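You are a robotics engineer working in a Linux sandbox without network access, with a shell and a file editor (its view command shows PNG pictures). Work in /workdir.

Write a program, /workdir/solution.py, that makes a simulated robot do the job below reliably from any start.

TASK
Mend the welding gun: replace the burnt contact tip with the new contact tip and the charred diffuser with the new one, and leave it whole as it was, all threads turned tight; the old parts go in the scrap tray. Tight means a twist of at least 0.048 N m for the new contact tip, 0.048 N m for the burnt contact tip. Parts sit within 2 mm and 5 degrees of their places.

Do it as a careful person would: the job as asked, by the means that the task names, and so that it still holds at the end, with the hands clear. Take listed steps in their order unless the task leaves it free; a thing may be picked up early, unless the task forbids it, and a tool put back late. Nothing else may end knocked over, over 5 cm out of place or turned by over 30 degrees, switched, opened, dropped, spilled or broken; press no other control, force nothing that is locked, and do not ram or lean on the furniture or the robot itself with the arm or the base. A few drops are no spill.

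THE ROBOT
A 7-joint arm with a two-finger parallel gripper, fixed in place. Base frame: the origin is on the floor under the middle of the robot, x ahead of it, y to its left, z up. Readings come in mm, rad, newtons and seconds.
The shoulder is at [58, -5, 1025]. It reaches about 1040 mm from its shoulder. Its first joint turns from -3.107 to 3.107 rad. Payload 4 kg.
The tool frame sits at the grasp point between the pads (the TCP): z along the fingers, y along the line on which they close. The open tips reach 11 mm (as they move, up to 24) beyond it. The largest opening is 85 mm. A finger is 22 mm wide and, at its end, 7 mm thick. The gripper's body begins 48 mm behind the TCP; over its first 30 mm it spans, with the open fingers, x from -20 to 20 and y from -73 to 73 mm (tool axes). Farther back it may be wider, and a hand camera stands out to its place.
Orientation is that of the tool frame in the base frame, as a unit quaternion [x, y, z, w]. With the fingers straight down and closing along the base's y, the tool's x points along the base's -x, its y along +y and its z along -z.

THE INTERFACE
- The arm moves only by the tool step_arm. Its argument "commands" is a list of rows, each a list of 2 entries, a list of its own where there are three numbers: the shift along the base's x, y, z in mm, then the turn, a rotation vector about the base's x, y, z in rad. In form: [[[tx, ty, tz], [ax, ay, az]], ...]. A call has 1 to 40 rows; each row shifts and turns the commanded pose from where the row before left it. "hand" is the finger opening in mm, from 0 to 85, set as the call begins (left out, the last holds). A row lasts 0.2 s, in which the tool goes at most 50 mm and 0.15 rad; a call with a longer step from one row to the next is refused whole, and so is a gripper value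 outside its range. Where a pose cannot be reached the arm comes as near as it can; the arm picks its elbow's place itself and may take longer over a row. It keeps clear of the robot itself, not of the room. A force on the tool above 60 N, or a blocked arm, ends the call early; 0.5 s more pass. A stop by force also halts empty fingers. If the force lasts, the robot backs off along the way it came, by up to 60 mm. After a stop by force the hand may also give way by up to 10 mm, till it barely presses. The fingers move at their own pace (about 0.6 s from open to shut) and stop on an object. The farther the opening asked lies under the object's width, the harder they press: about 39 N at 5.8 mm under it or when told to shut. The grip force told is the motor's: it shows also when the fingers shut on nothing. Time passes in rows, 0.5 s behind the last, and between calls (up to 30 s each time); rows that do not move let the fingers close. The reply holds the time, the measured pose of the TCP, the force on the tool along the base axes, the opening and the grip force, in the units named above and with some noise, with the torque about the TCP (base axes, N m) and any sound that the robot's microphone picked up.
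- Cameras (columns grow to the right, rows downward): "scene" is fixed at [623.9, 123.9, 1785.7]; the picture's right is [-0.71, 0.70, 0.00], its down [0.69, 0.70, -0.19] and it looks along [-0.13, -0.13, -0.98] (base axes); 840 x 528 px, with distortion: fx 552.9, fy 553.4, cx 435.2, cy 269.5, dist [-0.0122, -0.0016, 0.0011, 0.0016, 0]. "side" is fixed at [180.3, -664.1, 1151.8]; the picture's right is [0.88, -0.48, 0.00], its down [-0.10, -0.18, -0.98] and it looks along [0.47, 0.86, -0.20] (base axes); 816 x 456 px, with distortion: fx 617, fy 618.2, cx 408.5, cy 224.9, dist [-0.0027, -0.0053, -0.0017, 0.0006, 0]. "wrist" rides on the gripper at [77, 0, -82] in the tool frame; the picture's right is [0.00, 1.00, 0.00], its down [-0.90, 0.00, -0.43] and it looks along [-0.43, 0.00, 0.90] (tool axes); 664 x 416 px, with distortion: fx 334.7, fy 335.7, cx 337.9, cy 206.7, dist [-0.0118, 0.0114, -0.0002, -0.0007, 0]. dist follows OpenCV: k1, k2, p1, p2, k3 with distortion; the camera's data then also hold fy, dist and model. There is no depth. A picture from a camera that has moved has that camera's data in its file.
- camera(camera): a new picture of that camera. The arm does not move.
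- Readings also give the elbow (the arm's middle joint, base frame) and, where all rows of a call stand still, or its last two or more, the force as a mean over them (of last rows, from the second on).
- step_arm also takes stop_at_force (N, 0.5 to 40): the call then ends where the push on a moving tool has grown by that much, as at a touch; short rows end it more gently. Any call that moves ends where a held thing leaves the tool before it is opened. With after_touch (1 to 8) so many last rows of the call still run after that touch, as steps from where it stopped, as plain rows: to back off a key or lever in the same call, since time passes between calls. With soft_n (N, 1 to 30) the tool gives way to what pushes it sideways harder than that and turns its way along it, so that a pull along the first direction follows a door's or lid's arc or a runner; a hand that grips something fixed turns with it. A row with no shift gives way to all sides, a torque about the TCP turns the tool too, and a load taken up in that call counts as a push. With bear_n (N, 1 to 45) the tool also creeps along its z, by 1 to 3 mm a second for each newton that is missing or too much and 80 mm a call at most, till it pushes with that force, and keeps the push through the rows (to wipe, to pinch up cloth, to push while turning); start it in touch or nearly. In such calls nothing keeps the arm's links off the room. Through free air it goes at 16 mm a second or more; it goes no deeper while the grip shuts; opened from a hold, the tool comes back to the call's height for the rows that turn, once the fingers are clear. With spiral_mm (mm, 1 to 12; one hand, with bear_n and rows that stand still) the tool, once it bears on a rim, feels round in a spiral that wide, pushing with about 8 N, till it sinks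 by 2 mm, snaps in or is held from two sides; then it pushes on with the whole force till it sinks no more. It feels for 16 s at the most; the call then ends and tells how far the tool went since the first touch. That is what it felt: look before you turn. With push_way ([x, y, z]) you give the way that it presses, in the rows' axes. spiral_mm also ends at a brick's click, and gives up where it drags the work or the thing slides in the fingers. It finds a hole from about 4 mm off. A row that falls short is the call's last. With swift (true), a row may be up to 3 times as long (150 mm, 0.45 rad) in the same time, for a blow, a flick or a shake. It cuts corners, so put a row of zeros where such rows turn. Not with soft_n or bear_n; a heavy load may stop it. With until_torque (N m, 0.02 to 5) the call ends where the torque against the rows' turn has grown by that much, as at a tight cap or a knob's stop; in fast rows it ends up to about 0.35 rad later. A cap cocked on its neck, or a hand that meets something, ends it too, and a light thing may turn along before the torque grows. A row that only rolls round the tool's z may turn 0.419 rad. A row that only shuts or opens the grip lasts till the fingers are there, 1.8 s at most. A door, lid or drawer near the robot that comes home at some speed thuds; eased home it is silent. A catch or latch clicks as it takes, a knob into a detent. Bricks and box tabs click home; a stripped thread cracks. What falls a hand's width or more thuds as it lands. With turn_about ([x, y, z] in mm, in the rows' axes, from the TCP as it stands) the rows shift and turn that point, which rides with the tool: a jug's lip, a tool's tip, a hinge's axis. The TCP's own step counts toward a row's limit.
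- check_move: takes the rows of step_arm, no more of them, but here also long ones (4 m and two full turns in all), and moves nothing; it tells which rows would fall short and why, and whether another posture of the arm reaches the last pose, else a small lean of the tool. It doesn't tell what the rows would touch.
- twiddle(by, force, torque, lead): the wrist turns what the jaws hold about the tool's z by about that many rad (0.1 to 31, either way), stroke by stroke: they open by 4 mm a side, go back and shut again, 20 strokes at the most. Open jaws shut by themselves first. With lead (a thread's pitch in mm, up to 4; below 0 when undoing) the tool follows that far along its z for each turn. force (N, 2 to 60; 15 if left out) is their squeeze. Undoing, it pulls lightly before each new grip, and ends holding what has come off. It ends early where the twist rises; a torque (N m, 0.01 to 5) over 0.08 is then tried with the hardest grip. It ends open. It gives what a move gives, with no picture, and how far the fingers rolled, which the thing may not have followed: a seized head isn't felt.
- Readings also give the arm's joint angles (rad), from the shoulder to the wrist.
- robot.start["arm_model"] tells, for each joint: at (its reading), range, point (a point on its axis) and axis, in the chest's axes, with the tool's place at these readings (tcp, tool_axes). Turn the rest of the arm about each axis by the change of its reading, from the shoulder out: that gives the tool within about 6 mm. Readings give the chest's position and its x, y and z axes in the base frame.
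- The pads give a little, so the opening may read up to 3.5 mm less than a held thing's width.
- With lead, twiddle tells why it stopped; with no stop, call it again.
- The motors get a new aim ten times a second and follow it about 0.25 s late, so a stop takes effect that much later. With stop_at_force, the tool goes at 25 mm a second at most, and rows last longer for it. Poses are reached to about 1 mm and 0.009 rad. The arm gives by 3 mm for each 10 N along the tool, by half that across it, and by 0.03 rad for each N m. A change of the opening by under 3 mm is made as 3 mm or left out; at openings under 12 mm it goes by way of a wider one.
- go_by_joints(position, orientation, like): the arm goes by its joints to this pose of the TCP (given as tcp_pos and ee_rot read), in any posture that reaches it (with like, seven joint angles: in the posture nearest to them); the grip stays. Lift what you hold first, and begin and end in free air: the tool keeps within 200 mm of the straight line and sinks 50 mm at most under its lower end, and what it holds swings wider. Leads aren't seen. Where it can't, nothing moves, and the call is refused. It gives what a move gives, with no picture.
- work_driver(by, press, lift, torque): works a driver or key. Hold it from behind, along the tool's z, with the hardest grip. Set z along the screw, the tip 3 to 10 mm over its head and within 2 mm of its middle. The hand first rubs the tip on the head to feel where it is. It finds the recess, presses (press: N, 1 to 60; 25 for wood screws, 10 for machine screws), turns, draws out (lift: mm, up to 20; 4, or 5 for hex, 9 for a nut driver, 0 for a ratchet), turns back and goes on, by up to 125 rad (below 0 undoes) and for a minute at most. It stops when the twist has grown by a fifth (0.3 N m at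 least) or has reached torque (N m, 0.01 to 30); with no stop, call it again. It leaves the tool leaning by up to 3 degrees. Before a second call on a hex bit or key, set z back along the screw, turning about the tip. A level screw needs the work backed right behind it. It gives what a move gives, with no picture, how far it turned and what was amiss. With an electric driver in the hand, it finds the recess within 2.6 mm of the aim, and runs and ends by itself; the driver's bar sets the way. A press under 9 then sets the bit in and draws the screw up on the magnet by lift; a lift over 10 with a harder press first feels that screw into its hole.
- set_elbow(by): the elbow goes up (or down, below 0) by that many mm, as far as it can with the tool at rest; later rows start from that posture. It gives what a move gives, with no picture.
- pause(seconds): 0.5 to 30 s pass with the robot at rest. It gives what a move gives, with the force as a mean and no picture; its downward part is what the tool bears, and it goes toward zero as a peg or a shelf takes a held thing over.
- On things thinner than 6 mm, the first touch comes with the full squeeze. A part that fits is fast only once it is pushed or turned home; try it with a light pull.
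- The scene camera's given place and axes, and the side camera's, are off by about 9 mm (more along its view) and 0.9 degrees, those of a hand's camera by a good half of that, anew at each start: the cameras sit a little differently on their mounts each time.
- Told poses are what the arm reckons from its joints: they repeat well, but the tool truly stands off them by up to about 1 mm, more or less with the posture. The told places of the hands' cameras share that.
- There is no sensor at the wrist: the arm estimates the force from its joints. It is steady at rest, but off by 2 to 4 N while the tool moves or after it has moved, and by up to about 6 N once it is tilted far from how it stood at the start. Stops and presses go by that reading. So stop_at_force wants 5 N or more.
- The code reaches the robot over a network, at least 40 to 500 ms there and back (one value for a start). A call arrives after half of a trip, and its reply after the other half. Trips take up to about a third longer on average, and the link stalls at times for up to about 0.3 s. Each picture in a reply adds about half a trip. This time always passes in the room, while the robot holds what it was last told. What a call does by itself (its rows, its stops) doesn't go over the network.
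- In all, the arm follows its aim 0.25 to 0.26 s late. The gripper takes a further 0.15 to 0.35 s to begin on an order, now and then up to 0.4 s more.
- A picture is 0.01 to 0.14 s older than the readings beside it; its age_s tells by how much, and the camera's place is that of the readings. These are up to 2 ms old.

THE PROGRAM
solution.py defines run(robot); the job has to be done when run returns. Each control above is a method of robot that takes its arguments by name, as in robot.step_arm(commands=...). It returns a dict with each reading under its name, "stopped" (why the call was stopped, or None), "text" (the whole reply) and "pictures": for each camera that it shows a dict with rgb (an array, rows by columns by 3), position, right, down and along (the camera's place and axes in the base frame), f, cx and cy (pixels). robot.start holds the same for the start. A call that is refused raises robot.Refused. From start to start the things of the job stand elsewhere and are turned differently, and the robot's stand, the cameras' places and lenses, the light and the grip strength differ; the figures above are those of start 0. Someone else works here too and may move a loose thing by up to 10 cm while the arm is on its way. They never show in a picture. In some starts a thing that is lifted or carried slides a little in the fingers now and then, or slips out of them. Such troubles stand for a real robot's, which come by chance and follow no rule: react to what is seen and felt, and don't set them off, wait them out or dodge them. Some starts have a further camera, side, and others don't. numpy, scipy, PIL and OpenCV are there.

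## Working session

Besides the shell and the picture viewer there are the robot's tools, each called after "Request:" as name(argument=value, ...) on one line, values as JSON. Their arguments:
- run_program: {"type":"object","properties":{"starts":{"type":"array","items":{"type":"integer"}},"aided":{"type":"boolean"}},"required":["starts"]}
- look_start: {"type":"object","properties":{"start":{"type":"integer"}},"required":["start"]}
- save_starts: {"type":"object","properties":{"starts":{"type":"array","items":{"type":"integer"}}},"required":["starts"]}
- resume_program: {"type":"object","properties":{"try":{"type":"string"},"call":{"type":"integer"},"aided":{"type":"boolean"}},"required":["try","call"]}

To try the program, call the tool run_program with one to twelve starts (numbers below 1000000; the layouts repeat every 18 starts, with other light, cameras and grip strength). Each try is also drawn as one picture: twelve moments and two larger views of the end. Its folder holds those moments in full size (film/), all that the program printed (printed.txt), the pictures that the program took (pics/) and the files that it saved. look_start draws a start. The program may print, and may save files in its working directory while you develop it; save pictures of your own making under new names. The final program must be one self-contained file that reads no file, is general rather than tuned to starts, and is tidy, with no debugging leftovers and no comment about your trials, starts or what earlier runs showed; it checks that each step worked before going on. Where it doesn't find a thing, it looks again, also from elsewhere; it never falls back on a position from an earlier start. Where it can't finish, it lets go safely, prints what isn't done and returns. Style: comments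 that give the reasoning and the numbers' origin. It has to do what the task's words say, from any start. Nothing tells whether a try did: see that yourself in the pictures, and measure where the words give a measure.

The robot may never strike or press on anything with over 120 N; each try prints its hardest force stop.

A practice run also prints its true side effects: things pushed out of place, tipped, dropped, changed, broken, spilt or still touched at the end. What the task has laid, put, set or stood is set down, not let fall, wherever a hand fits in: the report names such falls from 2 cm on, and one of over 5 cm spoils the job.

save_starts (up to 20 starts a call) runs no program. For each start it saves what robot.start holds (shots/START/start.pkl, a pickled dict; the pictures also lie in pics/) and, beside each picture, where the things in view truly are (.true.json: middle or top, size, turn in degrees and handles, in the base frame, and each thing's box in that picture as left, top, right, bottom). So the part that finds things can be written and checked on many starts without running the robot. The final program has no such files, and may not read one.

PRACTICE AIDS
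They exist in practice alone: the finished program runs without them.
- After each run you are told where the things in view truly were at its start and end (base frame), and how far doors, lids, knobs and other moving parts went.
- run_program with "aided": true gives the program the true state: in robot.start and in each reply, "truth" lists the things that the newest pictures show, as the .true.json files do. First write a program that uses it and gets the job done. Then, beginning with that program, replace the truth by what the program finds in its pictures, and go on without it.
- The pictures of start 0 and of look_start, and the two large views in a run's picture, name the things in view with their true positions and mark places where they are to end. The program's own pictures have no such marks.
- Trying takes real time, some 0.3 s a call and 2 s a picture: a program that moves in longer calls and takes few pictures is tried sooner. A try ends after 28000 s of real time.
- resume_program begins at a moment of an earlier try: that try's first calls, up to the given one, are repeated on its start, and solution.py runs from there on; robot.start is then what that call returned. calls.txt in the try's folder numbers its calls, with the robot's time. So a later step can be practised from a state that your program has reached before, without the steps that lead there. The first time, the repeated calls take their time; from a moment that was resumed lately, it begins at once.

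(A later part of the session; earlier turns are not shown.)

```bash
cd /workdir && cat p2.py
```

```text
def scored(part, pose, views, in_hand=False):
    """The pose with a score from 0 to 1, which needs both the outline and the colour."""
    tints = skin_tints(part, pose, views, in_hand)
    colour = part.likeness(tints).mean() if len(tints) else 0
    edges = edge_score(part, pose, views, in_hand=in_hand)[0]
    return Pose(pose.middle, pose.axis, edges * math.sqrt(colour))


def hole_depth(part, pose, views):
    """How much darker than their surroundings the spots are where the holes should be."""
    depths = []
    for view in views:
        heights = part.holes + np.array([-2.5, 0, 2.5])
        px = view.project(skin(part, pose, view.eye, heights, np.arange(-48, 49, 4)))
        if sample(view.clear, px).min() > .99:
            below, ring, above = sample(view.tint, px)[..., 2]
            depths.append((np.minimum(below, above) - ring).max())
    return np.mean(depths or [0])


def refine(part, rough, views, span=4.5, rises=(0,), turns=(0, -7, 7)):
    """The best fitting pose within span of a rough one, near one of these rises and turns."""
    steps = np.arange(-span, span + .1, 1.5)
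    shifts = np.array(list(itertools.product(steps, steps, rises)))

    def posed(x):
        axis = rough.axis if rough.standing else heading(bearing(rough.axis) + x[3])
        return Pose(rough.middle + x[:3], axis)

    turns = [0] if rough.standing else turns
    coarse = np.array([edge_score(part, posed(np.r_[0, 0, 0, t]), views, shifts, 1.5) for t in turns])
    turn, shift = np.unravel_index(coarse.argmax(), coarse.shape)
    start = np.r_[shifts[shift], turns[turn]]
    free = np.diag([.5, .5, .5, 2])[[True, True, len(rises) > 1, not rough.standing]]
    x, _ = polish(lambda x: -edge_score(part, posed(start + x @ free), views)[0],
                  np.zeros(len(free)), np.ones(len(free)))
    return scored(part, posed(start + x @ free), views)


def either_way(part, rough, views):
    """As refine, for a part that was found by its colour and may be the other way round."""
    # A lying diffuser is nearly square from above, so its colour says nothing of its turn.
    turns = range(-90, 90, 12) if part.length < 3 * part.radius else (0, -7, 7)
    one = refine(part, rough, views, span=1.5 * (part.length // 6 + 1), turns=turns)
    other = refine(part, Pose(one.middle, -one.axis), views, span=6)
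    if part.holes:
        # A standing part is taken as upright unless the holes speak clearly against it.
        lead = 0.05 if one.standing else 0
        return one if hole_depth(part, one, views) + lead > hole_depth(part, other, views) else other
    return one if one.score + 0.01 * one.standing > other.score else other


def fit_in_hand(part, expected, view):
    """A held part's pose in the tool frame. Between flat pads it can only slide and pivot."""
    def posed(dx, dz, turn):
        axis = Rotation.from_euler("y", turn, degrees=True).apply(expected.axis)
        return Pose(expected.at(part, part.hold) + [dx, 0, dz] - (part.hold - part.length / 2) * axis, axis)

    def seen(pose):
        return Pose(view.tcp + view.tool @ pose.middle, view.tool @ pose.axis)

    def doubt(dx, dz, turn):
        # One picture shows distance poorly, so a slide has to be borne out by the outline.
        return 0.012 * np.sqrt(0.5 + dx ** 2 + dz ** 2 + (turn / 3) ** 2)

    dx, dz = np.array(list(itertools.product(np.arange(-9, 9.1, 1.0), repeat=2))).T
    shifts = np.column_stack([dx, 0 * dx, dz]) @ view.tool.T
    turns = np.arange(-24, 25, 3)
    coarse = np.array([edge_score(part, seen(posed(0, 0, t)), [view], shifts, 2.0, True) - doubt(dx, dz, t)
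                       for t in turns])
    turn, shift = np.unravel_index(coarse.argmax(), coarse.shape)
    x, _ = polish(lambda x: doubt(*x) - edge_score(part, seen(posed(*x)), [view], in_hand=True)[0],
                  [dx[shift], dz[shift], turns[turn]], [.4, .4, 1])
    pose = posed(*x)
    return Pose(pose.middle, pose.axis, scored(part, seen(pose), [view], True).score)


# ------------------------------------------------------- the bench from above

CELL = 2.0
CORNER = np.array([250.0, -600.0])      # the grid covers all that the arm reaches ahead of it
GRID = CORNER + CELL * np.indices((400, 650)).transpose(1, 2, 0)


def cells(points):
    """The grid indices under these points."""
    index = np.rint((np.asarray(points)[..., :2] - CORNER) / CELL).astype(int)
    return index[..., 0].clip(0, GRID.shape[0] - 1), index[..., 1].clip(0, GRID.shape[1] - 1)


def widened(heights, margin):
    """The heights with every thing wider by a margin, or narrower if that is below 0."""
    return (maximum_filter if margin > 0 else minimum_filter)(heights, 2 * round(abs(margin) / CELL) + 1)


def sunk(points, heights):
    """How far the worst of these points lies under the heights."""
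    return (heights[cells(points)] - points[:, 2]).max()


def outside(points, middle, angle, size):
    """How far points lie outside of a turned rectangle; below 0 inside."""
    offset = points[..., :2] - middle[:2]
    return np.maximum(np.abs(offset @ heading(angle)[:2]) - size[0] / 2,
                      np.abs(offset @ heading(angle + 90)[:2]) - size[1] / 2)


def depth_into(mask):
    """How far each cell lies behind the mask's near edge, which may be turned by 20 degrees."""
    depth = np.zeros(mask.shape)
    for row in range(1, len(mask)):
        depth[row] = mask[row] * (CELL + maximum_filter(depth[row - 1], 1 if row % 3 else 3))
    return depth


def from_above(views, images, height):
    """For each cell at that height, the images' sum and the number of views that see it."""
    points = np.dstack([GRID, np.full(GRID.shape[:2], height)])
    sums = sum(sample(np.dstack([image * view.clear, view.clear]), view.project(points))
               for view, image in zip(views, images))
    return sums[..., 0], sums[..., 1]


def best_boxes(values, size, angles, area, count):
    """Places in area where a rectangle stands out most: (contrast, middle, angle) for each."""
    band = 3 + size[1] / 6
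    reach = int((math.hypot(*size) / 2 + 2 * band) / CELL)
    offsets = CELL * (np.indices((2 * reach + 1,) * 2).transpose(1, 2, 0) - reach)
    contrasts = []
    for angle in angles:
        out = outside(offsets, np.zeros(2), angle, size)
        inside, ring = out < 0, (out > 1) & (out < 1 + band)
        contrasts.append(cv2.filter2D(values, -1, inside / inside.sum() - ring / ring.sum()))
    best, which = np.max(contrasts, 0) * area, np.argmax(contrasts, 0)
    peaks = np.argwhere((best == maximum_filter(best, int(size[0] / CELL))) & (best > 0.04))
    peaks = sorted(map(tuple, peaks), key=lambda cell: -best[cell])[:count]
    return [(best[cell], GRID[cell], angles[which[cell]]) for cell in peaks]


def rough_poses(part, views, level, area, lying=True):
    """Where the views agree on the part's colour and size, standing or lying at that level."""
    # Being unlike the backdrop helps where shade or glare spoil a part's own colour.
    images = [np.maximum(part.likeness(view.tint), 0.4 * (1 - view.backdrop())) for view in views]

    def agreed(height):
        total, count = from_above(views, images, level + height)
        return total / np.maximum(count, 1.5)

    width = 2 * part.radius
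    upright = np.mean([agreed(share * part.length) for share in (.3, .5, .7)], 0)
    poses = [Pose(np.r_[xy, level + part.length / 2], UP)
             for _, xy, _ in best_boxes(upright, (.85 * width, .85 * width), [0], area, 5)]
    if lying:
        flat = best_boxes(agreed(part.radius), (.9 * part.length, width), range(0, 180, 12), area, 5)
        poses += [Pose(np.r_[xy, level + part.radius], heading(angle)) for _, xy, angle in flat]
    return poses


class Bench:
    """What is known of the bench: its level, where it is bare, and how high things stand."""

    def __init__(self, views, level):
        self.level = level
        self.gun = self.tray = self.block = None      # each (position, heading) once it is found
        self.parts = {}                  # where each part was last seen or left
        self.bare = np.zeros(GRID.shape[:2], bool)
        self.top = np.zeros(GRID.shape[:2], bool)
        self.update(views)
        self.covered = ~self.bare        # as seen from high up: from near, shaded print looks like the top

    def update(self, views):
        """A cell is bare if any view shows it so, since tall things hide the top behind them."""
        votes, count = from_above(views, [view.bench() for view in views], self.level)
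        self.bare = (votes > 0.5) | (self.bare & (count < 1.5))
        if self.tray and self.bare[outside(GRID, *self.tray, TRAY_SIZE) < -5].mean() > 0.1:
            self.tray = None      # it has been moved
        patches, _ = label((votes > 0.6 * count) & (count > 1.5) | self.top)
        if patches.any():
            largest = np.argwhere(patches == np.bincount(patches[patches > 0]).argmax())
            hull = cv2.convexHull(largest[:, ::-1].astype(np.int32))
            self.top = cv2.fillConvexPoly(self.top.astype(np.uint8), hull, 1).astype(bool)

    def find_gun(self, nozzle):
        """The gun's plate runs from under the nozzle, 200 mm along its handle."""
        strip = np.array(list(itertools.product(range(40, 200, 5), range(-33, 34, 3))))
        covered = [1 - self.bare[cells(nozzle + strip @ [heading(a), heading(a + 90)])].mean()
                   for a in range(360)]
        self.gun = np.r_[nozzle[:2], self.level], int(np.argmax(covered))

    def find_tray(self, views):
        """Look for the tray; its score is the share of red in its outline, less that round it."""
        total, count = from_above(views, [view.red() for view in views], self.level + TRAY_WALL / 2)
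        found = best_boxes(total / np.maximum(count, 1), TRAY_SIZE, range(0, 180, 5), self.top, 1)
        for score, middle, angle in found:
            # With a part of it out of view, the outline would fit in more ways than one.
            if score > 0.6 and (count[outside(GRID, middle, angle, TRAY_SIZE) < 12] > 0.5).mean() > 0.9:
                self.tray = np.r_[middle, self.level], angle
                return True
        return False

    def find_block(self):
        """A part that slips may land on the block. Its outline scores 0.8, those of other things 0.6."""
        found = best_boxes(np.float32(self.covered), BLOCK_SIZE, range(0, 180, 3), self.top, 1)
        self.block = next(((middle, angle) for score, middle, angle in found if score > 0.68), None)

    def seat(self, part):
        return Pose(self.gun[0] + (part.seat + part.length / 2) * UP, UP)

    def on_gun(self, pose):
        offset = pose.middle - self.gun[0]
        return np.hypot(*offset[:2]) < 30 and offset[2] > NOZZLE.seat

    def gap(self, part, pose):
        """How far a part has still to go down to its seat."""
        return pose.middle[2] - self.seat(part).middle[2] if self.on_gun(pose) else math.inf

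    def in_tray(self, pose):
        low = pose.middle[2] < self.level + TRAY_WALL
        return low and outside(pose.middle, *self.tray, TRAY_SIZE) < -5

    def along_gun(self, start, end, width):
        """The cells of a strip along the gun, counted from its nozzle."""
        position, angle = self.gun
        return outside(GRID, position + heading(angle) * (start + end) / 2, angle, (end - start, width)) < 0

    def floors(self):
        """The height of what a part may rest on: the top, the gun's 8 mm plate, the block, the tray."""
        heights = np.where(self.along_gun(-31, 207, 72), 8.0, 0.0)
        if self.block:
            heights[outside(GRID, *self.block, BLOCK_SIZE) < 2] = BLOCK_HEIGHT
        if self.tray:
            heights[outside(GRID, *self.tray, TRAY_SIZE) < 2] = TRAY_FLOOR
        return heights

    def footprint(self, part, pose, margin):
        size = (2 * part.radius if pose.standing else part.length, 2 * part.radius)
        if pose.standing:
            return np.linalg.norm(GRID - pose.middle[:2], axis=2) < part.radius + margin
        return outside(GRID, pose.middle, bearing(pose.axis), size) < margin

    def heights(self, without=None, torch=True, neck=True):
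        """How high things reach in each cell, but for one part and perhaps the gun's torch and neck."""
        heights = self.floors()
        if self.block:
            heights[outside(GRID, *self.block, (12, 12)) < 0] += 5      # the head of its bolt
        if self.tray:
            heights[np.abs(outside(GRID, *self.tray, TRAY_SIZE) + 2) < 5] = TRAY_WALL
        # The gun slopes down from its neck to its cable, as measured in side views.
        strips = [(52, 135, 54, 74), (135, 212, 54, 62), (212, 240, 32, 34)] + neck * [(-13, 52, 26, 84)]
        for start, end, width, height in strips:
            heights[self.along_gun(start, end, width)] = height
        # Between the robot and the top's edge is only air.
        unknown = (heights == 0) & (GRID[..., 0] > np.percentile(GRID[self.top, 0], 2))
        strange, covered = unknown & ~self.bare, unknown & self.covered
        loose = [(part, pose) for part, pose in self.parts.items() if not self.on_gun(pose)]
        for part, pose in loose:
            # Two views leave a small hidden patch round a part.
            strange &= ~self.footprint(part, pose, 2 + part.radius / 2)
        # Strange things count as 30 mm high, but for specks, which are stains or shadows.
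        heights[widened(widened(strange, -2), 2)] = 30
        # Wide ones count as the leaflet, which leans back at 62 degrees and has sheer sides.
        wide = widened(widened(covered, -30), 40) & covered
        heights[wide] = (1.9 * depth_into(wide))[wide].clip(30, 280)
        for part, pose in loose:
            if part != without:
                top = pose.middle[2] - self.level + (part.length / 2 if pose.standing else part.radius)
                under = self.footprint(part, pose, 1)
                heights[under] = np.maximum(heights[under], top)
        if torch:
            heights[self.footprint(NOZZLE, self.seat(NOZZLE), 1)] = NOZZLE.seat + NOZZLE.length + 8
        return self.level + heights

    def hides(self, point, eye, heights):
        """Whether the tray's wall or something taller stands between a part and an eye."""
        if self.tray:
            foot = np.r_[point[:2], self.level]
            rim = foot + (eye - foot) * (TRAY_WALL + 10) / (eye - foot)[2]
            if outside(foot, *self.tray, TRAY_SIZE) * outside(rim, *self.tray, TRAY_SIZE) < 0:
                return True
        return sunk(point + np.arange(45, 150, 5)[:, None] * unit(eye - point), heights) > 0

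    def search(self, part, views, near=None):
        """The part's likely poses on the bench or on what stands there, the best first."""
        # The old parts look much like each other, the top's dark edge and the straps on the gun.
        possible = widened(self.top, -12) & ~self.along_gun(52, 240, 52)
        for other, there in self.parts.items():
            if other != part and there.score > other.sure and not self.on_gun(there):
                possible &= ~self.footprint(other, there, 3)
        # The leaflet, which has the parts' pictures on it, is told by its rise and left out.
        tall = self.heights(without=part, torch=False) > self.level + 90
        area = possible & (CELL * distance_transform_edt(~tall) > 50)
        area &= np.linalg.norm(GRID, axis=2) < 920      # beyond this no grip reaches
        if near is not None:
            area &= np.linalg.norm(GRID - near[:2], axis=2) < 130
        # Each level that a part may rest on is searched by itself, a little beyond its edge.
        floors, poses = self.floors(), []
        for floor in np.unique(floors[area]):
            borne = possible & widened(floors == floor, 4)
            fits = [either_way(part, rough, views)
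                    for rough in rough_poses(part, views, self.level + floor, area & borne)]
            poses += [pose for pose in fits if borne[cells(pose.middle)]]
        return sorted(poses, key=lambda pose: -pose.score)

    def free_spot(self, part):
        """An open place to put a part, near the gun but with room for the hand all round."""
        open_top = self.top & self.bare & (self.heights(without=part) <= self.level)
        room = CELL * distance_transform_edt(open_top)
        from_gun = np.linalg.norm(GRID - self.gun[0][:2], axis=2)
        # Room counts up to 80 mm, the hand's half width. The camera sticks out 100 mm.
        merit = 10 * room.clip(0, 80) - np.abs(from_gun - 140)
        merit -= 3 * (np.linalg.norm(GRID, axis=2) - 680).clip(0)    # well within reach
        return np.r_[GRID[np.unravel_index(merit.argmax(), merit.shape)], self.level]
```

```bash
cd /workdir && sed -n 1,520p p3.py
```

```text
# -------------------------------------------------------------------- the arm

STILL = [[0, 0, 0], [0, 0, 0]]
WIDE = 85


class Slip(Exception):
    """The part is not in the fingers, or not where it was seen: it has to be found anew."""


@dataclass
class Stance:
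    """A pose of the tool, with its fingers closing level.

    The camera is on the side opposite to yaw. Pitch leans the fingers away from the
    camera's side, so -90 is a level hand with the camera on top. Yaw is not wrapped:
    the last joint can't turn round and round.
    """
    position: np.ndarray
    yaw: float
    pitch: float = 0.0

    def tool(self):
        ahead = heading(self.yaw)
        cos, sin, _ = heading(self.pitch)
        return np.column_stack([-cos * ahead - sin * UP, heading(self.yaw + 90), sin * ahead - cos * UP])

    @classmethod
    def putting(cls, in_tool, at, yaw, pitch):
        """The stance that brings a point of the tool frame to a point of the room."""
        return cls(at - cls(at, yaw, pitch).tool @ in_tool, yaw, pitch)

    def raised(self, by):
        return Stance(self.position + by * UP, self.yaw, self.pitch)

    def place(self, points):
        return self.position + points @ self.tool.T

    def in_room(self, held):
        return Pose(self.place(held.middle), self.tool @ held.axis)

    def in_hand(self, pose):
        """A part's pose in the tool frame once the pads have centred it between them."""
        flat = np.array([1, 0, 1])
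        return Pose((pose.middle - self.position) @ self.tool * flat, unit(pose.axis @ self.tool * flat))


def lean(held):
    """How far a held part's head is turned from the wrist toward the camera's side.

    Pitching the tool by as much the other way stands the part upright.
    """
    return math.degrees(math.atan2(held.axis[0], -held.axis[2]))


def exposed_foot(part, held):
    """How much of a held part's foot reaches out beyond the pads."""
    corners = np.array([[x, 0, fingertip(2 * part.radius)] for x in (-11, 11)])
    return ((corners - held.at(part, 0)) @ held.axis).min()


def hanging(part, held, opening):
    """About where a held part is now. If the pads have closed in, it has slid down to its taper."""
    if opening > 2 * part.radius - 1.2:      # on the full width they read 0.4 mm less at most
        return held
    taper = max(height for height, radius in part.profile if radius == part.radius)
    slide = (taper + part.length) / 2 - exposed_foot(part, held)
    return Pose(held.middle - slide * held.axis, held.axis)


def wrap(angle):
    return (angle + 180) % 360 - 180


def line(corners):
    """Stances along these corners, near enough together for a row each (150 mm a second)."""
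    way = [corners[0]]
    for a, b in zip(corners, corners[1:]):
        shift, yaw, pitch = b.position - a.position, b.yaw - a.yaw, b.pitch - a.pitch
        count = max(math.ceil(max(np.linalg.norm(shift) / 30, math.hypot(yaw, pitch) / 7)), 1)
        way += [Stance(a.position + t * shift, a.yaw + t * yaw, a.pitch + t * pitch)
                for t in np.arange(1, count + 1) / count]
    return way


class Arm:
    """The robot's calls, with the newest readings and what the fingers hold."""

    def __init__(self, robot):
        self.robot, self.reading = robot, robot.start
        self.shoulder = np.array(robot.start["chest position"]) + [60, 0, 0]
        self.part = self.held = None     # the part in the fingers, its pose in the tool frame
        self.meant_yaw = 0.0

    @property
    def position(self):
        return np.array(self.reading["tcp_pos"], float)

    @property
    def tool(self):
        return Rotation.from_quat(self.reading["ee_rot"]).as_matrix()

    @property
    def opening(self):
        return self.reading["gripper_width"]

    @property
    def stance(self):
        tool = self.tool
        yaw = bearing(tool[:, 1]) - 90
        pitch = math.degrees(math.atan2(tool[:, 2] @ heading(yaw), -tool[2, 2]))
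        # With the fingers about straight down, the last joint tells the whole turns.
        wound = self.middle_yaw(self.position) + math.degrees(self.reading["joint angles"][6])
        near = wound if abs(pitch) < 10 else self.meant_yaw
        return Stance(self.position, near + wrap(yaw - near), pitch)

    @property
    def flipped(self):
        """Whether the forearm has rolled over, so that the wrist bends the other way."""
        joints = self.reading["joint angles"]
        return abs(joints[4]) > math.pi / 2 and joints[5] < 0

    def middle_yaw(self, position):
        """The yaw at which the last joint is in the middle of its range."""
        return bearing(position - self.shoulder) + 180

    def reaches(self, stance):
        """The wrist, 310 mm behind the TCP, gets 735 mm from the shoulder at the most."""
        return 300 < np.linalg.norm(stance.position - 310 * stance.tool[:, 2] - self.shoulder) < 728

    def call(self, control, **arguments):
        self.reading = getattr(self.robot, control)(**arguments)
        if self.part and ("left the tool" in self.reading["text"] or self.opening < self.part.radius):
            self.part = self.held = None
            raise Slip
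        return self.reading

    def rows(self, way):
        """Rows from the measured pose on, so that no error of an earlier move is kept."""
        rows, position, tool = [], self.position, self.tool
        for stance in way:
            turn = Rotation.from_matrix(stance.tool @ tool.T).as_rotvec()
            rows.append([(stance.position - position).tolist(), turn.tolist()])
            position, tool = stance.position, stance.tool
        return rows

    def can_follow(self, way):
        if not all(map(self.reaches, way)):
            return False
        coarse = way[::-1][::len(way) // 40 + 1][::-1]
        return "fall short" not in self.robot.check_move(commands=self.rows(coarse))["text"]

    def follow(self, way):
        """Go along stances through free air. A call turns less than half a turn."""
        for first in range(0, len(way), 24):
            stretch = way[first:first + 24]
            self.meant_yaw = stretch[len(stretch) // 2].yaw
            self.call("step_arm", commands=self.rows(stretch) + [STILL])
            self.meant_yaw = stretch[-1].yaw
            if np.linalg.norm(self.position - stretch[-1].position) > 15:
                raise Trouble(f"the arm was held up on its way ({self.reading['stopped']})")

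    def settle(self, stance):
        """Go the last bit to a stance; the joints stick by up to 1 mm, so it may take some nudges."""
        for _ in range(4):
            turn = Rotation.from_matrix(stance.tool @ self.tool.T).magnitude()
            if np.abs(stance.position - self.position).max() < 0.45 and turn < 0.008:
                break
            self.follow(line([self.stance, stance])[1:])

    def shift(self, by, step=8, **options):
        """A straight move, with no correction that might push sideways."""
        count = min(math.ceil(np.linalg.norm(by) / step) or 1, 39)
        self.call("step_arm", commands=[[(by / count).tolist(), [0, 0, 0]]] * count + [STILL], **options)

    def feel_down(self, height, way=UP):
        """Lower the TCP along a line to that height or to a touch; 7 N is over the reading's drift."""
        self.shift((height - self.position[2]) * way / way[2], step=4, stop_at_force=7)

    def bear_down(self, force, **options):
        return self.call("step_arm", commands=[STILL] * 8, bear_n=force, push_way=[0, 0, -1], **options)

    def lifts(self):
        """Whether what is held follows a pull of 8 N, under which the arm itself gives by 2.4 mm."""
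        start = self.position
        self.call("step_arm", commands=[STILL] * 5, bear_n=8, push_way=[0, 0, 1])
        if self.position[2] > start[2] + 6:
            return True
        self.shift(start - self.position)
        return False

    def twist(self, force):
        """Twist to and fro by 0.6 rad while pulling up with that force, or pushing down if below 0.

        This turns most of a push fit's friction sideways. Far out the shoulder lifts only
        19 N and the pads hold some 30 N, and the nozzle's fit may take more than either.
        """
        roomy = math.copysign(0.12, self.middle_yaw(self.position) - self.stance.yaw)
        rows = [[[0, 0, 0], [0, 0, turn]] for turn in [roomy] * 5 + [-roomy] * 5 + [0]]
        way = [0, 0, math.copysign(1, force)]
        return self.call("step_arm", commands=rows, bear_n=abs(force), push_way=way)

    def go_by_joints(self, stance):
        """Go to a stance in the plain posture: elbow up, neither upper arm nor forearm rolled."""
        swing = math.radians(bearing(stance.position - self.shoulder))
        roll = math.radians(stance.yaw - self.middle_yaw(stance.position))
        self.call("go_by_joints", position=stance.position.tolist(),
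                  orientation=Rotation.from_matrix(stance.tool).as_quat().tolist(),
                  like=[swing, 0.3, 0, 1.4, 0, 1.5 + math.radians(stance.pitch), roll])
        self.meant_yaw = stance.yaw

    def set_hand(self, opening):
        self.call("step_arm", commands=[STILL] * 2, hand=opening)

    def grip(self, part, pose):
        self.set_hand(0)
        if abs(self.opening - 2 * part.radius) > 3.5:
            raise Slip
        self.part, self.held = part, self.stance.in_hand(pose)

    def release(self):
        """Let go and say where the part was left."""
        part, pose = self.part, self.stance.in_room(self.held)
        self.part = self.held = None
        self.set_hand(finger_gap(part))
        return pose

    def view(self):
        picture = self.robot.camera(camera="wrist")["pictures"]["wrist"]
        return View(picture, self.position, self.tool, self.opening)


def finger_gap(part):
    """The opening to go over a part: 7 mm to spare on either side."""
    return 2 * part.radius + 14


# ------------------------------------------------------------------- planning

# The rest of the hand as (x, y, z) ranges in the tool frame, measured in side views:
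# links, knuckles, palm, plug, camera, camera housing, wrist.
BODY_BOXES = (((-18, 18), (-55, 55), (-50, -28)), ((-20, 20), (-73, 73), (-100, -48)),
              ((-37, 37), (-37, 37), (-170, -100)), ((-53, -30), (-17, 17), (-118, -83)),
              ((37, 98), (-17, 17), (-118, -80)), ((33, 78), (-45, 45), (-167, -137)),
              ((-46, 46), (-46, 46), (-360, -170)))
PITCHES = (0, -12, 12, -24, 24, -35, 35, -45, 45)     # beyond these the camera meets the bench
# How closely the fingertips skim what a part lies on. A lying tip needs all the depth there is,
# and where the level is a millimetre off, the yielding arm brushes the bench with only 3 N.
SKIM = 0.5


def box_points(box, spacing):
    """Points all over the faces of a box."""
    ticks = [np.linspace(low, high, math.ceil((high - low) / spacing) + 1) for low, high in box]
    points = np.array(list(itertools.product(*ticks)))
    return points[np.isclose(points[:, :, None], box).any((1, 2))]


@functools.cache
def hand_points(*openings):
    """The hand's surface in the tool frame, with its fingers at each of these openings."""
    fingers = [box_points(box, 8) for opening in openings for box in finger_boxes(opening)]
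    return np.concatenate(fingers + [box_points(box, 16) for box in BODY_BOXES])


def part_points(part, held):
    r = part.radius
    across, side, height = box_points(((-r, r), (-r, r), (0, part.length)), 8).T[:, :, None]
    return held.at(part, height) + across * np.cross(held.axis, [0, 1, 0]) + side * [0, 1, 0]


class Room:
    """Judges how closely points come to what stands on the bench."""

    def __init__(self, heights, slack=0):
        self.maps = [(widened(heights, margin - slack), cost)
                     for margin, cost in ((0, 25), (2, 8), (6, 2), (12, 0))]

    def cost(self, points):
        cost = math.inf
        for heights, price in self.maps:
            if sunk(points, heights) > 0:
                break
            cost = price
        return cost


class Passage:
    """Judges grips that the hand comes to along its own axis, which may lead under the gun's neck."""

    def __init__(self, bench, part, pose, slack=0):
        self.part, self.pose = part, pose
        self.low = Room(bench.heights(part, torch=False, neck=False), slack)
        heights = bench.heights(part, torch=not bench.on_gun(pose))
        self.high, self.outside = Room(heights, slack), Room(heights)
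        self.ceiling = bench.level + 50 + 2 * slack      # the underside of the neck's bend is 60 mm up

    def cost(self, grip, hand):
        points = grip.place(hand)
        return max(self.low.cost(points), self.high.cost(points[points[:, 2] > self.ceiling]),
                   self.outside.cost(poised(self.part, self.pose, grip).place(hand)))


def ranked(options):
    """The stances of (cost, stance) pairs, cheapest first, one for each way of turning the tool."""
    best = {}
    for cost, stance in sorted(options, key=lambda option: option[0]):
        if cost < math.inf:
            best.setdefault((round(stance.yaw), round(stance.pitch)), stance)
    return list(best.values())


class Planner:
    """Chooses stances and ways that keep the hand, and what it holds, off everything else."""

    def __init__(self, arm, bench):
        self.arm, self.bench = arm, bench

    def yaws(self, position, angles=range(0, 360, 15)):
        """These angles as yaws within the last joint's range, each with a small cost for the turn."""
        middle, now = self.arm.middle_yaw(position), self.arm.stance.yaw
        yaws = [middle + wrap(angle - middle) for angle in angles]
        return [(yaw, abs(yaw - now) / 200 + max(abs(yaw - middle) - 130, 0) / 10)
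                for yaw in yaws if abs(yaw - middle) < 172]

    def clear_heights(self, without=None):
        """What the hand stays over in travel: 16 mm covers the corners that the lagging arm cuts."""
        return widened(self.bench.heights(without), 16) + 16

    def go(self, stances, before=lambda stance: stance, opening=None):
        """Travel to the place `before` the first of these stances that can be reached, and return it."""
        arm = self.arm
        points = hand_points(round(arm.opening), opening or round(arm.opening))
        if arm.part:
            points = np.concatenate([points, part_points(arm.part, arm.held)])
        start, heights = arm.stance, self.clear_heights(arm.part)
        for stance in stances[:12]:
            goal = before(stance)
            # Far out the arm can't rise much, so it may have to draw in to turn the hand.
            routes = [[start, goal], [start, self.drawn_in(start), self.drawn_in(goal), goal]]
            # A steeply leaning hand that turned could pass in line with the forearm and flip it.
            if max(abs(start.pitch), abs(goal.pitch)) > 40 and abs(goal.yaw - start.yaw) > 20:
                del routes[0]
            for corners in routes:
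                way = self.over(corners, points, heights)
                if arm.can_follow(way + [stance]):
                    if opening and opening < arm.opening - 3:     # it travels with the narrower hand
                        arm.set_hand(opening)
                    arm.follow(way)
                    if opening and opening > arm.opening + 3:
                        arm.set_hand(opening)
                    return stance
        return None

    def drawn_in(self, stance):
        """The stance with the hand upright and no more than 520 mm out from the shoulder."""
        out = (stance.position - self.arm.shoulder) * [1, 1, 0]
        return Stance(stance.position - unit(out) * max(np.linalg.norm(out) - 520, 0), stance.yaw)

    @staticmethod
    def over(corners, points, heights):
        """The way along the corners, lifted in one arch that is no higher than it has to be."""
        straight = line(corners)
        low = np.array([stance.position[2] for stance in straight])
        high = low + maximum_filter([max(sunk(s.place(points), heights), 0.0) for s in straight], 3)
        arch = np.minimum(np.maximum.accumulate(high), np.maximum.accumulate(high[::-1])[::-1])
        lifted = [stance.raised(by) for stance, by in zip(straight, arch - low)]
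        # A corner that comes twice is a row of rest, which keeps the ends of the way upright.
        return line([corners[0], lifted[0], *lifted, lifted[-1], corners[-1]])[1:]

    def lookouts(self, point, distance, unlike=None):
        """Stances with a free view of a point, and 30 degrees from the view `unlike`, if given."""
        arm = self.arm
        points = hand_points(round(arm.opening) if arm.part else WIDE)
        heights, clear, options = self.bench.heights(arm.part), self.clear_heights(arm.part), []
        for (yaw, cost), pitch, back in itertools.product(self.yaws(point, range(0, 360, 30)),
                                                          (0, -25, 25), (0, 25, 50, 100, 150)):
            stance = Stance.putting([0, 0, distance + back], point, yaw, pitch)
            eye = stance.place(View.LENS_AT)
            if unlike and unit(eye - point) @ unit(unlike.eye - point) > math.cos(math.radians(30)):
                continue
            if arm.reaches(stance.raised(20)) and sunk(stance.place(points), clear) <= 0:
                cost += back / 10 + abs(pitch) / 4 + 30 * self.bench.hides(point, eye, heights)
                options.append((cost, stance))
        return ranked(options)

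    def grips(self, part, pose, for_gun, slack=0):
        """Stances to take a part. With for_gun, those from which it can go right on come first."""
        bench, on_gun = self.bench, self.bench.on_gun(pose)
        passage, heights = Passage(bench, part, pose, slack), bench.heights(without=part)
        points, tip = hand_points(finger_gap(part), 2 * part.radius), fingertip(2 * part.radius)
        hold = pose.at(part, part.hold)
        spare = hold[2] - pose.middle[2] + (part.length / 2 if pose.standing else part.radius) - SKIM
        angles = range(0, 360, 15) if pose.standing else bearing(pose.axis) + np.array([0, 180])
        pitches = [0] if on_gun else PITCHES
        options = []
        for (yaw, turn_cost), pitch, across, deepest in itertools.product(
                self.yaws(hold, angles), pitches, [0] if on_gun else [0, -4, 4, -8, 8], (8, 0)):
            cos, sin, _ = heading(pitch)
            depth = min(deepest, (spare - 11 * abs(sin) + across * sin) / cos)
            stance = Stance.putting([across, 0, tip - depth], hold, yaw, pitch)
            held = stance.in_hand(pose)
            cost = turn_cost + abs(pitch) / 6 + abs(across) / 2 + self.hold_cost(part, held, for_gun)
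            if cost < math.inf and self.arm.reaches(start := poised(part, pose, stance)):
                blind = not on_gun and bench.hides(pose.middle, start.place(View.LENS_AT), heights)
                options.append((cost + 10 * blind + passage.cost(stance, points), stance))
        return ranked(options)

    def end_grips(self, part, pose, gap):
        """Stances to take a lying part by its ends."""
        passage, points = Passage(self.bench, part, pose), hand_points(gap, part.length)
        yaws, options = self.yaws(pose.middle, bearing(pose.axis) + np.array([90, 270])), []
        for (yaw, cost), pitch, across in itertools.product(yaws, PITCHES, (0, -4, 4, -8, 8)):
            cos, sin, _ = heading(pitch)
            depth = (part.radius - SKIM - 11 * abs(sin) + across * sin) / cos
            stance = Stance.putting([across, 0, fingertip(part.length) - depth], pose.middle, yaw, pitch)
            if depth > 0:
                options.append((cost + abs(pitch) / 6 - depth + passage.cost(stance, points), stance))
        return ranked(options)

    def end_rests(self, part, pose, grip, gap):
        """Stances that lay a part in the open, as it lay when it was taken by its ends."""
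        room, spot = Room(self.bench.heights(without=part)), self.bench.free_spot(part) + part.radius * UP
        rests = [(cost, Stance.putting((pose.middle - grip.position) @ grip.tool, spot, yaw, grip.pitch))
                 for yaw, cost in self.yaws(spot)]
        points = hand_points(gap, part.length)
        return ranked((cost + room.cost(rest.place(points)), rest) for cost, rest in rests)

    @staticmethod
    def hold_cost(part, held, for_gun):
        """Low where the pads cover much of the part's full width, and can put it on the gun."""
        tip = fingertip(2 * part.radius)
        full = [height for height, radius in part.profile if radius == part.radius]
        x, _, z = held.at(part, np.arange(full[0], full[-1], 0.5)[:, None]).T
        covered = 0.5 * ((np.abs(x) < 11) & (z < tip - 1) & (z > tip - 37)).sum()
        if covered < 5:
            return math.inf
        # A part that is pinched by the very ends of the pads is easily pushed out of them.
        cost = max(18 - covered, 0) + 3 * max(5.4 - (tip - held.at(part, part.hold)[2]), 0)
        if for_gun and not ready_for_gun(part, held):
            # It will have to be laid down first, which takes a hand within 50 degrees of upright.
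            cost += 60 if abs(lean(held)) < 140 else math.inf
        return cost

    def on_seat(self):
        """Stances that hold the part upright on its seat."""
        arm, seat = self.arm, self.bench.seat(self.arm.part)
        room = Room(self.bench.heights(without=arm.part, torch=False))
        points, options = hand_points(finger_gap(arm.part)), []
        for yaw, cost in self.yaws(seat.middle):
            stance = Stance.putting(arm.held.middle, seat.middle, yaw, -lean(arm.held))
            # A level hand comes from the side: pointing straight out, the wrist would flip over.
            strain = 10 * abs(stance.tool[:, 2] @ unit((seat.middle - arm.shoulder) * [1, 1, 0]) - 0.2)
            options.append((cost + strain + 3 * room.cost(stance.place(points)), stance))
        return ranked(options)

    def at_rest(self, spot, for_gun):
        """Stances that rest the held part on a spot; with for_gun, so that a better grip can follow."""
        arm, part = self.arm, self.arm.part
        room = Room(self.bench.heights(without=part))
        points, options = hand_points(finger_gap(part), 2 * part.radius), []
        for (yaw, cost), tilt in itertools.product(self.yaws(spot), (0, 90, -90, 180)):
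            pitch = wrap(tilt - lean(arm.held))
            middle = spot + UP * (part.radius if tilt % 180 else part.length / 2)
            stance = Stance.putting(arm.held.middle, middle, yaw, pitch)
            # Where the fingers would touch first, the part is let down the last few mm.
            drop = max(spot[2] + 1.5 - stance.place(points)[:, 2].min(), 0)
            axis = stance.tool @ arm.held.axis
            awkward = axis[2] < -0.7 or axis @ unit(arm.shoulder - spot) > 0.7
            if abs(pitch) < 55 and drop < 12:
                cost += abs(pitch) / 6 + 3 * drop + room.cost(stance.raised(drop).place(points))
                options.append((cost + 100 * (for_gun and awkward), stance.raised(drop)))
        return ranked(options)


def ready_for_gun(part, held):
    """Whether a hand that holds the part so can put it on: not from below, nor by its foot."""
    return -40 < lean(held) < 105 and exposed_foot(part, held) > part.bare_foot


def hover(part, pose, stance):
    """How far over a grip the fingertips are 20 mm clear of the part's top."""
    top = pose.middle[2] + (part.length / 2 if pose.standing else part.radius)
    return top + 20 - stance.place(hand_points(finger_gap(part)))[:, 2].min()


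def poised(part, pose, grip):
    """Where the hand waits on its own axis before a grip; leaning, it is also clear of the gun's neck."""
    cos, sin, _ = heading(grip.pitch)
    back = hover(part, pose, grip) / cos + 25 * abs(sin)
    return Stance(grip.position - back * grip.tool[:, 2], grip.yaw, grip.pitch)


# -------------------------------------------------------------------- the job

def stances(*rows):
    return [Stance(np.array([x, y, 1090.0]), yaw, pitch) for x, y, yaw, pitch in rows]


# Two tours high over the bench, on which every part of it is seen from several sides.
TOURS = (stances((500, -120, 90, -20), (500, 100, 90, 0), (560, -60, 180, -20),
                 (540, 240, 180, -30), (480, 330, 270, -20), (500, 100, 270, 0)),
         stances((380, -330, 60, -15), (600, -200, 130, -30), (400, -40, 180, -10), (620, 60, 180, -40),
                 (400, 250, 200, -10), (560, 380, 240, -30), (380, 440, 300, -15)))
MIDDLE = np.array([500.0, 100, 1090])
TRIES = 8


class Job:
    def __init__(self, robot):
        self.arm = Arm(robot)
        self.bench = self.planner = self.calibration = None
        self.balks = collections.Counter()     # per part, the grips in a row that met something

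    # ---- looking

    def look(self):
```

```bash
cd /workdir && sed -n 521,1009p p3.py
```

```text
        return self.arm.view().develop(*self.calibration)

    def tour(self, stops):
        """Raw views from the stops of a tour, beginning at its nearer end."""
        arm, views = self.arm, []
        for stop in stops if arm.stance.yaw < 180 else stops[::-1]:
            if self.planner:
                self.planner.go([stop], opening=WIDE)
            else:
                arm.follow(line([arm.stance, stop])[1:])
            views.append(arm.view())
        return views

    def look_over(self, stops):
        views = [view.develop(*self.calibration) for view in self.tour(stops)]
        self.bench.update(views)
        self.bench.covered = ~self.bench.bare
        self.bench.find_tray(views)
        return views

    def look_close(self, point, count=2):
        """Views of a point from different sides."""
        views = []
        for _ in range(count):
            lookouts = self.planner.lookouts(point, 60, unlike=views[-1] if views else None)
            if self.planner.go(lookouts, opening=WIDE):
                views.append(self.look())
        return views

    def unfold(self):
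        """Bring the arm into its plain posture, elbow up and wrist untwisted, if it is not."""
        arm, joints = self.arm, self.arm.reading["joint angles"]
        with contextlib.suppress(arm.robot.Refused):     # then it works on as it is
            if arm.flipped:
                # The forearm can roll back only with the hand in line with it, or the tool swings wide.
                start, ahead = arm.stance, np.array([600.0, 0, 1150])
                yaw = 360 * round((start.yaw - math.degrees(joints[6])) / 360)
                arm.follow(line([start, Stance(start.position, yaw), Stance(ahead, yaw, 54)])[1:])
                arm.go_by_joints(Stance(ahead, 180, -54))
                arm.follow(line([arm.stance, Stance(MIDDLE, 180)])[1:])
            elif abs(joints[2]) > 0.9 or abs(joints[4]) > 0.9:
                arm.go_by_joints(Stance(MIDDLE, 90 if arm.stance.yaw < 180 else 270))

    def stand_back(self):
        """Take the hand high over the middle of the bench, and the arm into its plain posture."""
        yaw = self.arm.stance.yaw
        self.planner.go([Stance(MIDDLE, yaw + turn) for turn in (0, -60, 60)])
        self.unfold()

    def survey(self):
        """Calibrate the camera, measure the gun closely and see where the other things are."""
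        self.arm.set_hand(WIDE)
        self.unfold()
        views, trouble = [], None
        for stops in TOURS:
            views += self.tour(stops)
            try:
                error, colour, level = calibrate(views)
                self.calibration = error, colour
                self.find_gun(views, level)
                break
            except Trouble as amiss:
                trouble = amiss
        else:
            raise trouble
        if not self.bench.find_tray(views):
            self.locate_tray()
        for part in (NEW_TIP, NEW_DIFFUSER):
            for pose in self.bench.search(part, views)[:1]:
                self.bench.parts[part] = pose

    def find_gun(self, views, level):
        bench = Bench(views, level)
        nozzles = [refine(NOZZLE, rough, views, span=21, rises=(-3, 0, 3))
                   for rough in rough_poses(NOZZLE, views, level + NOZZLE.seat, bench.top, lying=False)]
        nozzle = max(nozzles, key=lambda pose: pose.score, default=None)
        if nozzle is None or nozzle.score < 0.2:
            raise Trouble("the gun can't be found")
        bench.find_gun(nozzle.middle)
        bench.find_tray(views)
        bench.find_block()
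        self.bench, self.planner = bench, Planner(self.arm, bench)
        close = self.look_close(nozzle.middle + 20 * UP, count=3)
        nozzle = refine(NOZZLE, nozzle, close, rises=np.arange(-4.5, 5, 1.5))
        if nozzle.score < NOZZLE.sure:
            raise Trouble("the gun's nozzle can't be made out")
        # The seated nozzle gives the bench's level better than the far views do.
        bench.level = nozzle.at(NOZZLE, 0)[2] - NOZZLE.seat
        bench.find_gun(nozzle.middle)
        bench.parts.update({part: bench.seat(part) for part in (NOZZLE, OLD_TIP, OLD_DIFFUSER)})

    def inspect(self, part, rough, again=True):
        """The part's pose from close views of where it is thought to be, or None."""
        bench = self.bench
        bench.parts[part] = rough
        views = self.look_close(rough.middle)
        if not views:
            return None
        bench.update(views)
        if bench.on_gun(rough):
            rises = np.arange(-3, part.travel + 3, 1.5)
            poses = [refine(part, bench.seat(part), views, span=1.5, rises=rises)]
        else:
            # From near a part's holes are 0.18 deep or more; the leaflet's pale corner has none.
            poses = [pose for pose in bench.search(part, views, near=rough.middle)
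                     if not part.holes or hole_depth(part, pose, views) > 0.06]
        if not poses or poses[0].score < part.sure / 2:
            return None
        best = poses[0]
        if np.linalg.norm(best.middle[:2] - rough.middle[:2]) > 35:
            # So far off only one of the views shows it, and one alone is easily deceived.
            return self.inspect(part, best, again=False) if again else None
        return best if best.score > part.sure else None

    def guesses(self, part):
        """Where to look for a part: where it was last, then wherever the tours show its like."""
        if part in self.bench.parts:
            yield self.bench.parts[part]
        for stops in TOURS:
            self.bench.parts.pop(part, None)
            tried = []
            for pose in self.bench.search(part, self.look_over(stops)):
                if len(tried) < 3 and pose.score > 0.15 and all(
                        np.linalg.norm(pose.middle - other) > 50 for other in tried):
                    tried.append(pose.middle)
                    yield pose

    def locate(self, part):
        if self.arm.flipped or abs(self.arm.stance.pitch) > 60:     # a level hand leaves the arm twisted
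            self.stand_back()
        for rough in self.guesses(part):
            pose = self.inspect(part, rough)
            if pose:
                self.bench.parts[part] = pose
                return pose
        self.bench.parts.pop(part, None)
        raise Trouble(f"the {part.name} can't be found")

    def locate_tray(self):
        """Look for the tray where it was, then all over: it may have been moved."""
        bench = self.bench
        if bench.tray and self.planner.go(self.planner.lookouts(bench.tray[0], 170)):
            if bench.find_tray([self.look()]):
                return
        for stops in TOURS:
            if bench.find_tray(self.look_over(stops)):
                return
        raise Trouble("the scrap tray can't be found")

    # ---- handling

    def go_round(self, part, pose, for_gun=False):
        """Bring the open fingers down round a part; returns its pose as last seen."""
        bench, planner, on_gun = self.bench, self.planner, self.bench.on_gun(pose)
        if on_gun:      # the gun's axis is known better than one part shows it
            pose = Pose(np.r_[bench.gun[0][:2], pose.middle[2]], UP)
        grip = self.approach(part, pose, planner.grips(part, pose, for_gun), finger_gap(part))
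        if not grip and not pose.standing and self.pull_clear(part, pose):
            raise Slip
        # The map draws things some 4 mm too wide, so a place that seems too tight is tried by feel.
        grip = grip or self.approach(part, pose, planner.grips(part, pose, for_gun, 4), finger_gap(part))
        if not grip:
            raise Trouble(f"the hand can't get at the {part.name}")
        if not on_gun:
            # A last look from right over it shows whether it has rolled or been moved since.
            view = self.look()
            seen = refine(part, pose, [view], span=3)
            if seen.score > 0.8 * part.sure:
                turn = 0 if pose.standing else wrap(bearing(seen.axis) - bearing(pose.axis))
                grip = Stance.putting(grip.in_hand(pose).middle, seen.middle, grip.yaw + turn, grip.pitch)
                pose = seen
            elif not bench.hides(pose.middle, view.eye, bench.heights(without=part)):
                raise Slip
        self.reach_in(part, pose, grip)
        return pose

    def approach(self, part, pose, grips, opening):
        """Poise the hand before the best of these grips; each balk passes over two more of them."""
        return self.planner.go(grips[2 * self.balks[part]:], functools.partial(poised, part, pose), opening)

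    def reach_in(self, part, pose, grip):
        """Feel along the hand's axis to a grip, and back out if something is in the way."""
        arm, start = self.arm, poised(part, pose, grip)
        arm.settle(start)
        for _ in range(2):      # the force's drift alone doesn't stop it twice
            arm.feel_down(grip.position[2], way=grip.tool[:, 2])
            if arm.position[2] < grip.position[2] + 3:
                self.balks[part] = 0
                return arm.settle(grip)
        self.balks[part] += 1
        arm.shift(start.position - arm.position)
        raise Slip

    def pull_clear(self, part, pose):
        """Take a part that lies close along something by its two ends, and lay it in the open."""
        arm, planner, gap = self.arm, self.planner, min(part.length + 14, WIDE)
        grip = self.approach(part, pose, planner.end_grips(part, pose, gap), gap)
        if not grip:
            return False
        back = poised(part, pose, grip).position - grip.position
        self.reach_in(part, pose, grip)
        arm.set_hand(0)
        arm.shift(back)
        rest = arm.opening > part.length / 2 and planner.go(planner.end_rests(part, pose, grip, gap),
                                                            lambda stance: stance.raised(20))
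        if rest:
            arm.feel_down(rest.position[2])
        else:
            self.reach_in(part, pose, grip)
        arm.set_hand(gap)
        arm.shift(back)
        return True

    def take(self, part, pose, for_gun=False):
        """Grip a part and draw it clear of the gun or of what it rests on."""
        arm, on_gun = self.arm, self.bench.on_gun(pose)
        arm.grip(part, self.go_round(part, pose, for_gun))
        if not on_gun:
            return arm.shift(poised(part, pose, arm.stance).position - arm.position)
        clear = arm.position[2] + part.travel + 12
        if part is NOZZLE:
            self.twist_off()
        elif part in (OLD_TIP, NEW_TIP) and not (self.bench.gap(part, pose) > part.home and arm.lifts()):
            self.unscrew()
        arm.shift((clear - arm.position[2]) * UP)
        if arm.position[2] < clear - 4:
            raise Slip

    def twist_off(self):
        """Work the nozzle off its push fit."""
        free = self.arm.position[2] + NOZZLE.started
        for force in (16, 16, 16, 22, 28, 35):
            if self.arm.twist(force)["tcp_pos"][2] > free:
                return
        raise Slip

    def unscrew(self):
        """The thread is four turns long; a call does two and a half."""
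        arm = self.arm
        part, held, arm.part = arm.part, arm.held, None     # the fingers open between strokes
        for _ in range(4):
            if "come off" in arm.call("twiddle", by=-31, force=60, lead=-THREAD_PITCH)["text"]:
                return arm.grip(part, arm.stance.in_room(held))
        raise Slip

    def carry(self, choices, lift):
        """Carry the held part to `lift` over one of the stances that choices() gives.

        There the hand is turned and shifted by as much as the part has slid in the
        fingers. Returns the stance that is left to go down to, or None.
        """
        arm = self.arm
        for _ in range(3):
            if arm.flipped:
                self.stand_back()
            stance = self.planner.go(choices(), lambda stance: stance.raised(lift))
            if not stance:
                return None
            before = arm.held
            seen = fit_in_hand(arm.part, hanging(arm.part, before, arm.opening), self.look())
            if seen.score > arm.part.sure / 2:
                arm.held = seen
            turn = wrap(lean(before) - lean(arm.held))
            if abs(turn) < 8:
                aim = stance.place(before.middle)
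                stance = Stance.putting(arm.held.middle, aim, stance.yaw, stance.pitch + turn)
                arm.settle(stance.raised(lift))
                return stance
        return None

    def let_go(self):
        """Open the fingers and draw them up clear of the part."""
        arm, part = self.arm, self.arm.part
        pose = self.bench.parts[part] = arm.release()
        arm.shift(hover(part, pose, arm.stance) * UP)

    def put_down(self, spot, for_gun=False):
        """Lower the held part on to a spot until it touches, and let go."""
        arm = self.arm
        stance = self.carry(lambda: self.planner.at_rest(spot, for_gun), lift=20)
        if not stance:
            raise Trouble(f"the {arm.part.name} can't be put down")
        for _ in range(2):
            arm.feel_down(stance.position[2] - 8)
            if arm.position[2] < stance.position[2] + 5:
                break
        self.let_go()

    def park(self):
        self.put_down(self.bench.free_spot(self.arm.part), for_gun=True)

    def put_in_tray(self):
        """Each old part has its own half of the tray, so that neither is set on the other."""
        self.locate_tray()
        middle, angle = self.bench.tray
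        others = [pose.middle for part, pose in self.bench.parts.items()
                  if part != self.arm.part and self.bench.in_tray(pose)]
        spots = [middle + side * heading(angle) + TRAY_FLOOR * UP for side in (-28, 28)]
        self.put_down(max(spots, key=lambda spot: min((np.linalg.norm(spot - other) for other in others),
                                                      default=-np.linalg.norm(spot - self.arm.position))))

    def put_on(self):
        """Set the held part on the gun. If the grip won't do for that, it is laid down instead."""
        arm, part = self.arm, self.arm.part
        for _ in range(3):
            lift = part.travel + 16
            stance = ready_for_gun(part, arm.held) and self.carry(self.planner.on_seat, lift)
            if not stance:
                break
            if self.feel_in(stance) if part is NEW_TIP else self.feel_on(part, stance):
                return self.let_go()
            arm.shift((stance.position[2] + lift - arm.position[2]) * UP)
        self.park()

    def feel_on(self, part, seated):
        """Lower a part toward the stance in which it is seated, feeling round where it is caught."""
        arm = self.arm
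        for attempt in range(3):
            arm.feel_down(seated.position[2] - 4)
            if arm.position[2] < seated.position[2] + part.started:
                arm.bear_down(12 if part is NOZZLE else 5)
                return True
            arm.bear_down(8, spiral_mm=4 + attempt)
        return False

    def feel_in(self, seated):
        """Stand the tip in the mouth of its bore, which it enters by only 3 mm.

        No stop by force here: a level hand misreads it and then gives way sideways.
        """
        arm = self.arm
        arm.settle(seated.raised(NEW_TIP.travel + 3))
        felt = arm.bear_down(8, spiral_mm=4)
        went = felt.get("the tool went since the first touch")
        *aside, rise = arm.position - seated.position
        # The hand ends about 4 mm over the seat in the bore and 7 mm over it on the rim. Between
        # these the spiral decides: it either sinks, or a tip that is in already holds it back.
        caught = rise < 5 or "it sank" in felt["text"] or (went is not None and math.hypot(*went[:2]) < 2)
        # Lower than the seat or well to one side, the tip has slid off the holder.
        return caught and 0 < rise < NEW_TIP.started and math.hypot(*aside) < 6.5

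    def screw_tight(self, pose):
        """Turn the tip down until a fresh grip gets it no further.

        0.12 N m is two and a half times what counts as tight; the thread bears over 0.2.
        """
        arm = self.arm
        self.go_round(NEW_TIP, pose)
        tight = False
        for _ in range(5):
            reply = arm.call("twiddle", by=31, force=30, torque=0.12, lead=THREAD_PITCH)
            tight = "rose to the torque" in reply["text"] and abs(reply["fingers rolled"]) < 0.5
            if tight:
                break
        arm.set_hand(finger_gap(NEW_TIP))
        arm.shift(45 * UP)
        return tight

    def press_home(self, pose):
        """Twist the nozzle down until its catch snaps, and once more for the last millimetre."""
        arm, snapped = self.arm, False
        arm.grip(NOZZLE, self.go_round(NOZZLE, pose))
        start = arm.position[2]
        for force in (14, 17, 20, 24, 28):
            snapped = "snap" in arm.twist(-force)["text"]
            if snapped:
                arm.twist(-force)
                break
        # One that doesn't move under the hardest push was home before.
        home = snapped or start - arm.position[2] < 1.5
        self.let_go()
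        return home

    # ---- the steps

    def lost(self, part):
        """After a slip, note where to look first and let whatever fell come to rest."""
        arm, bench = self.arm, self.bench
        fingers = arm.stance.place(np.array([0, 0, 20]))
        if bench.on_gun(Pose(fingers, UP)):
            bench.parts[part] = bench.seat(part)
        else:
            bench.parts[part] = Pose(np.r_[fingers[:2], bench.level + part.length / 2], UP)
        arm.part = arm.held = None
        arm.set_hand(finger_gap(part))
        arm.call("pause", seconds=2)

    def remove(self, part, put, is_there):
        """Take a part off the gun and put it away, until a look shows that it is there."""
        pose = self.bench.parts.get(part)
        if not (pose and self.bench.on_gun(pose)):
            pose = self.locate(part)
        for _ in range(TRIES):
            if is_there(pose):
                return
            try:
                self.take(part, pose)
                put()
            except Slip:
                self.lost(part)
            pose = self.locate(part)
        raise Trouble(f"the {part.name} can't be put away")

    def install(self, part, fasten=None):
        """Put a part on the gun and fasten it, until a look shows that it is home."""
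        fast, fastenings = not fasten, 0
        for _ in range(TRIES + 2):
            pose = self.locate(part)
            gap = self.bench.gap(part, pose)
            if fast and gap < part.home:
                return
            try:
                if fasten and gap < part.started + 2 and fastenings < 2:
                    fastenings += 1
                    fast = fasten(pose)
                else:
                    fast, fastenings = not fasten, 0
                    self.take(part, pose, for_gun=True)
                    self.put_on()
            except Slip:
                self.lost(part)
        raise Trouble(f"the {part.name} won't go home")

    def in_tray(self, pose):
        if not self.bench.tray:
            self.locate_tray()
        return self.bench.in_tray(pose)

    def scrap(self, part):
        self.remove(part, self.put_in_tray, self.in_tray)

    def take_out(self, part):
        """Scrap a part. If it goes astray on the way, the mending goes on: the last step sees to it."""
        try:
            self.scrap(part)
        except Trouble:
            if self.arm.part or self.inspect(part, self.bench.seat(part)):
                raise
            del self.bench.parts[part]

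    def steps(self):
        return [("find the gun", self.survey),
                ("take off the nozzle",
                 lambda: self.remove(NOZZLE, self.park, lambda pose: not self.bench.on_gun(pose))),
                ("scrap the burnt tip", lambda: self.take_out(OLD_TIP)),
                ("scrap the charred diffuser", lambda: self.take_out(OLD_DIFFUSER)),
                ("put on the new diffuser", lambda: self.install(NEW_DIFFUSER)),
                ("screw in the new tip", lambda: self.install(NEW_TIP, self.screw_tight)),
                ("press the nozzle home", lambda: self.install(NOZZLE, self.press_home)),
                ("see that the old parts are in the tray",
                 lambda: [self.scrap(part) for part in (OLD_TIP, OLD_DIFFUSER)])]

    def attempt(self, step):
        """Every step can be taken up anew, so one that fails gets a second go with a free hand."""
        try:
            step()
        except (Trouble, self.arm.robot.Refused):
            self.withdraw()
            step()

    def withdraw(self):
        """Set down whatever is still held, and take the hand up and away from the work."""
        arm = self.arm
        if arm.part:
            with contextlib.suppress(Slip):
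                try:
                    self.park()
                except Trouble:
                    arm.feel_down(self.bench.level)
                    self.let_go()
        if self.planner:
            self.stand_back()


def run(robot):
    job = Job(robot)
    steps = job.steps()
    for number, (_, step) in enumerate(steps):
        try:
            job.attempt(step)
        except (Trouble, robot.Refused) as trouble:
            print(f"Stopped: {trouble}. Not done: " + "; ".join(name for name, _ in steps[number:]) + ".")
            break
    else:
        print("The gun is mended and the old parts are in the scrap tray.")
    try:
        job.withdraw()
    except (Trouble, robot.Refused) as trouble:
        print(f"The hand could not be drawn back: {trouble}.")
```

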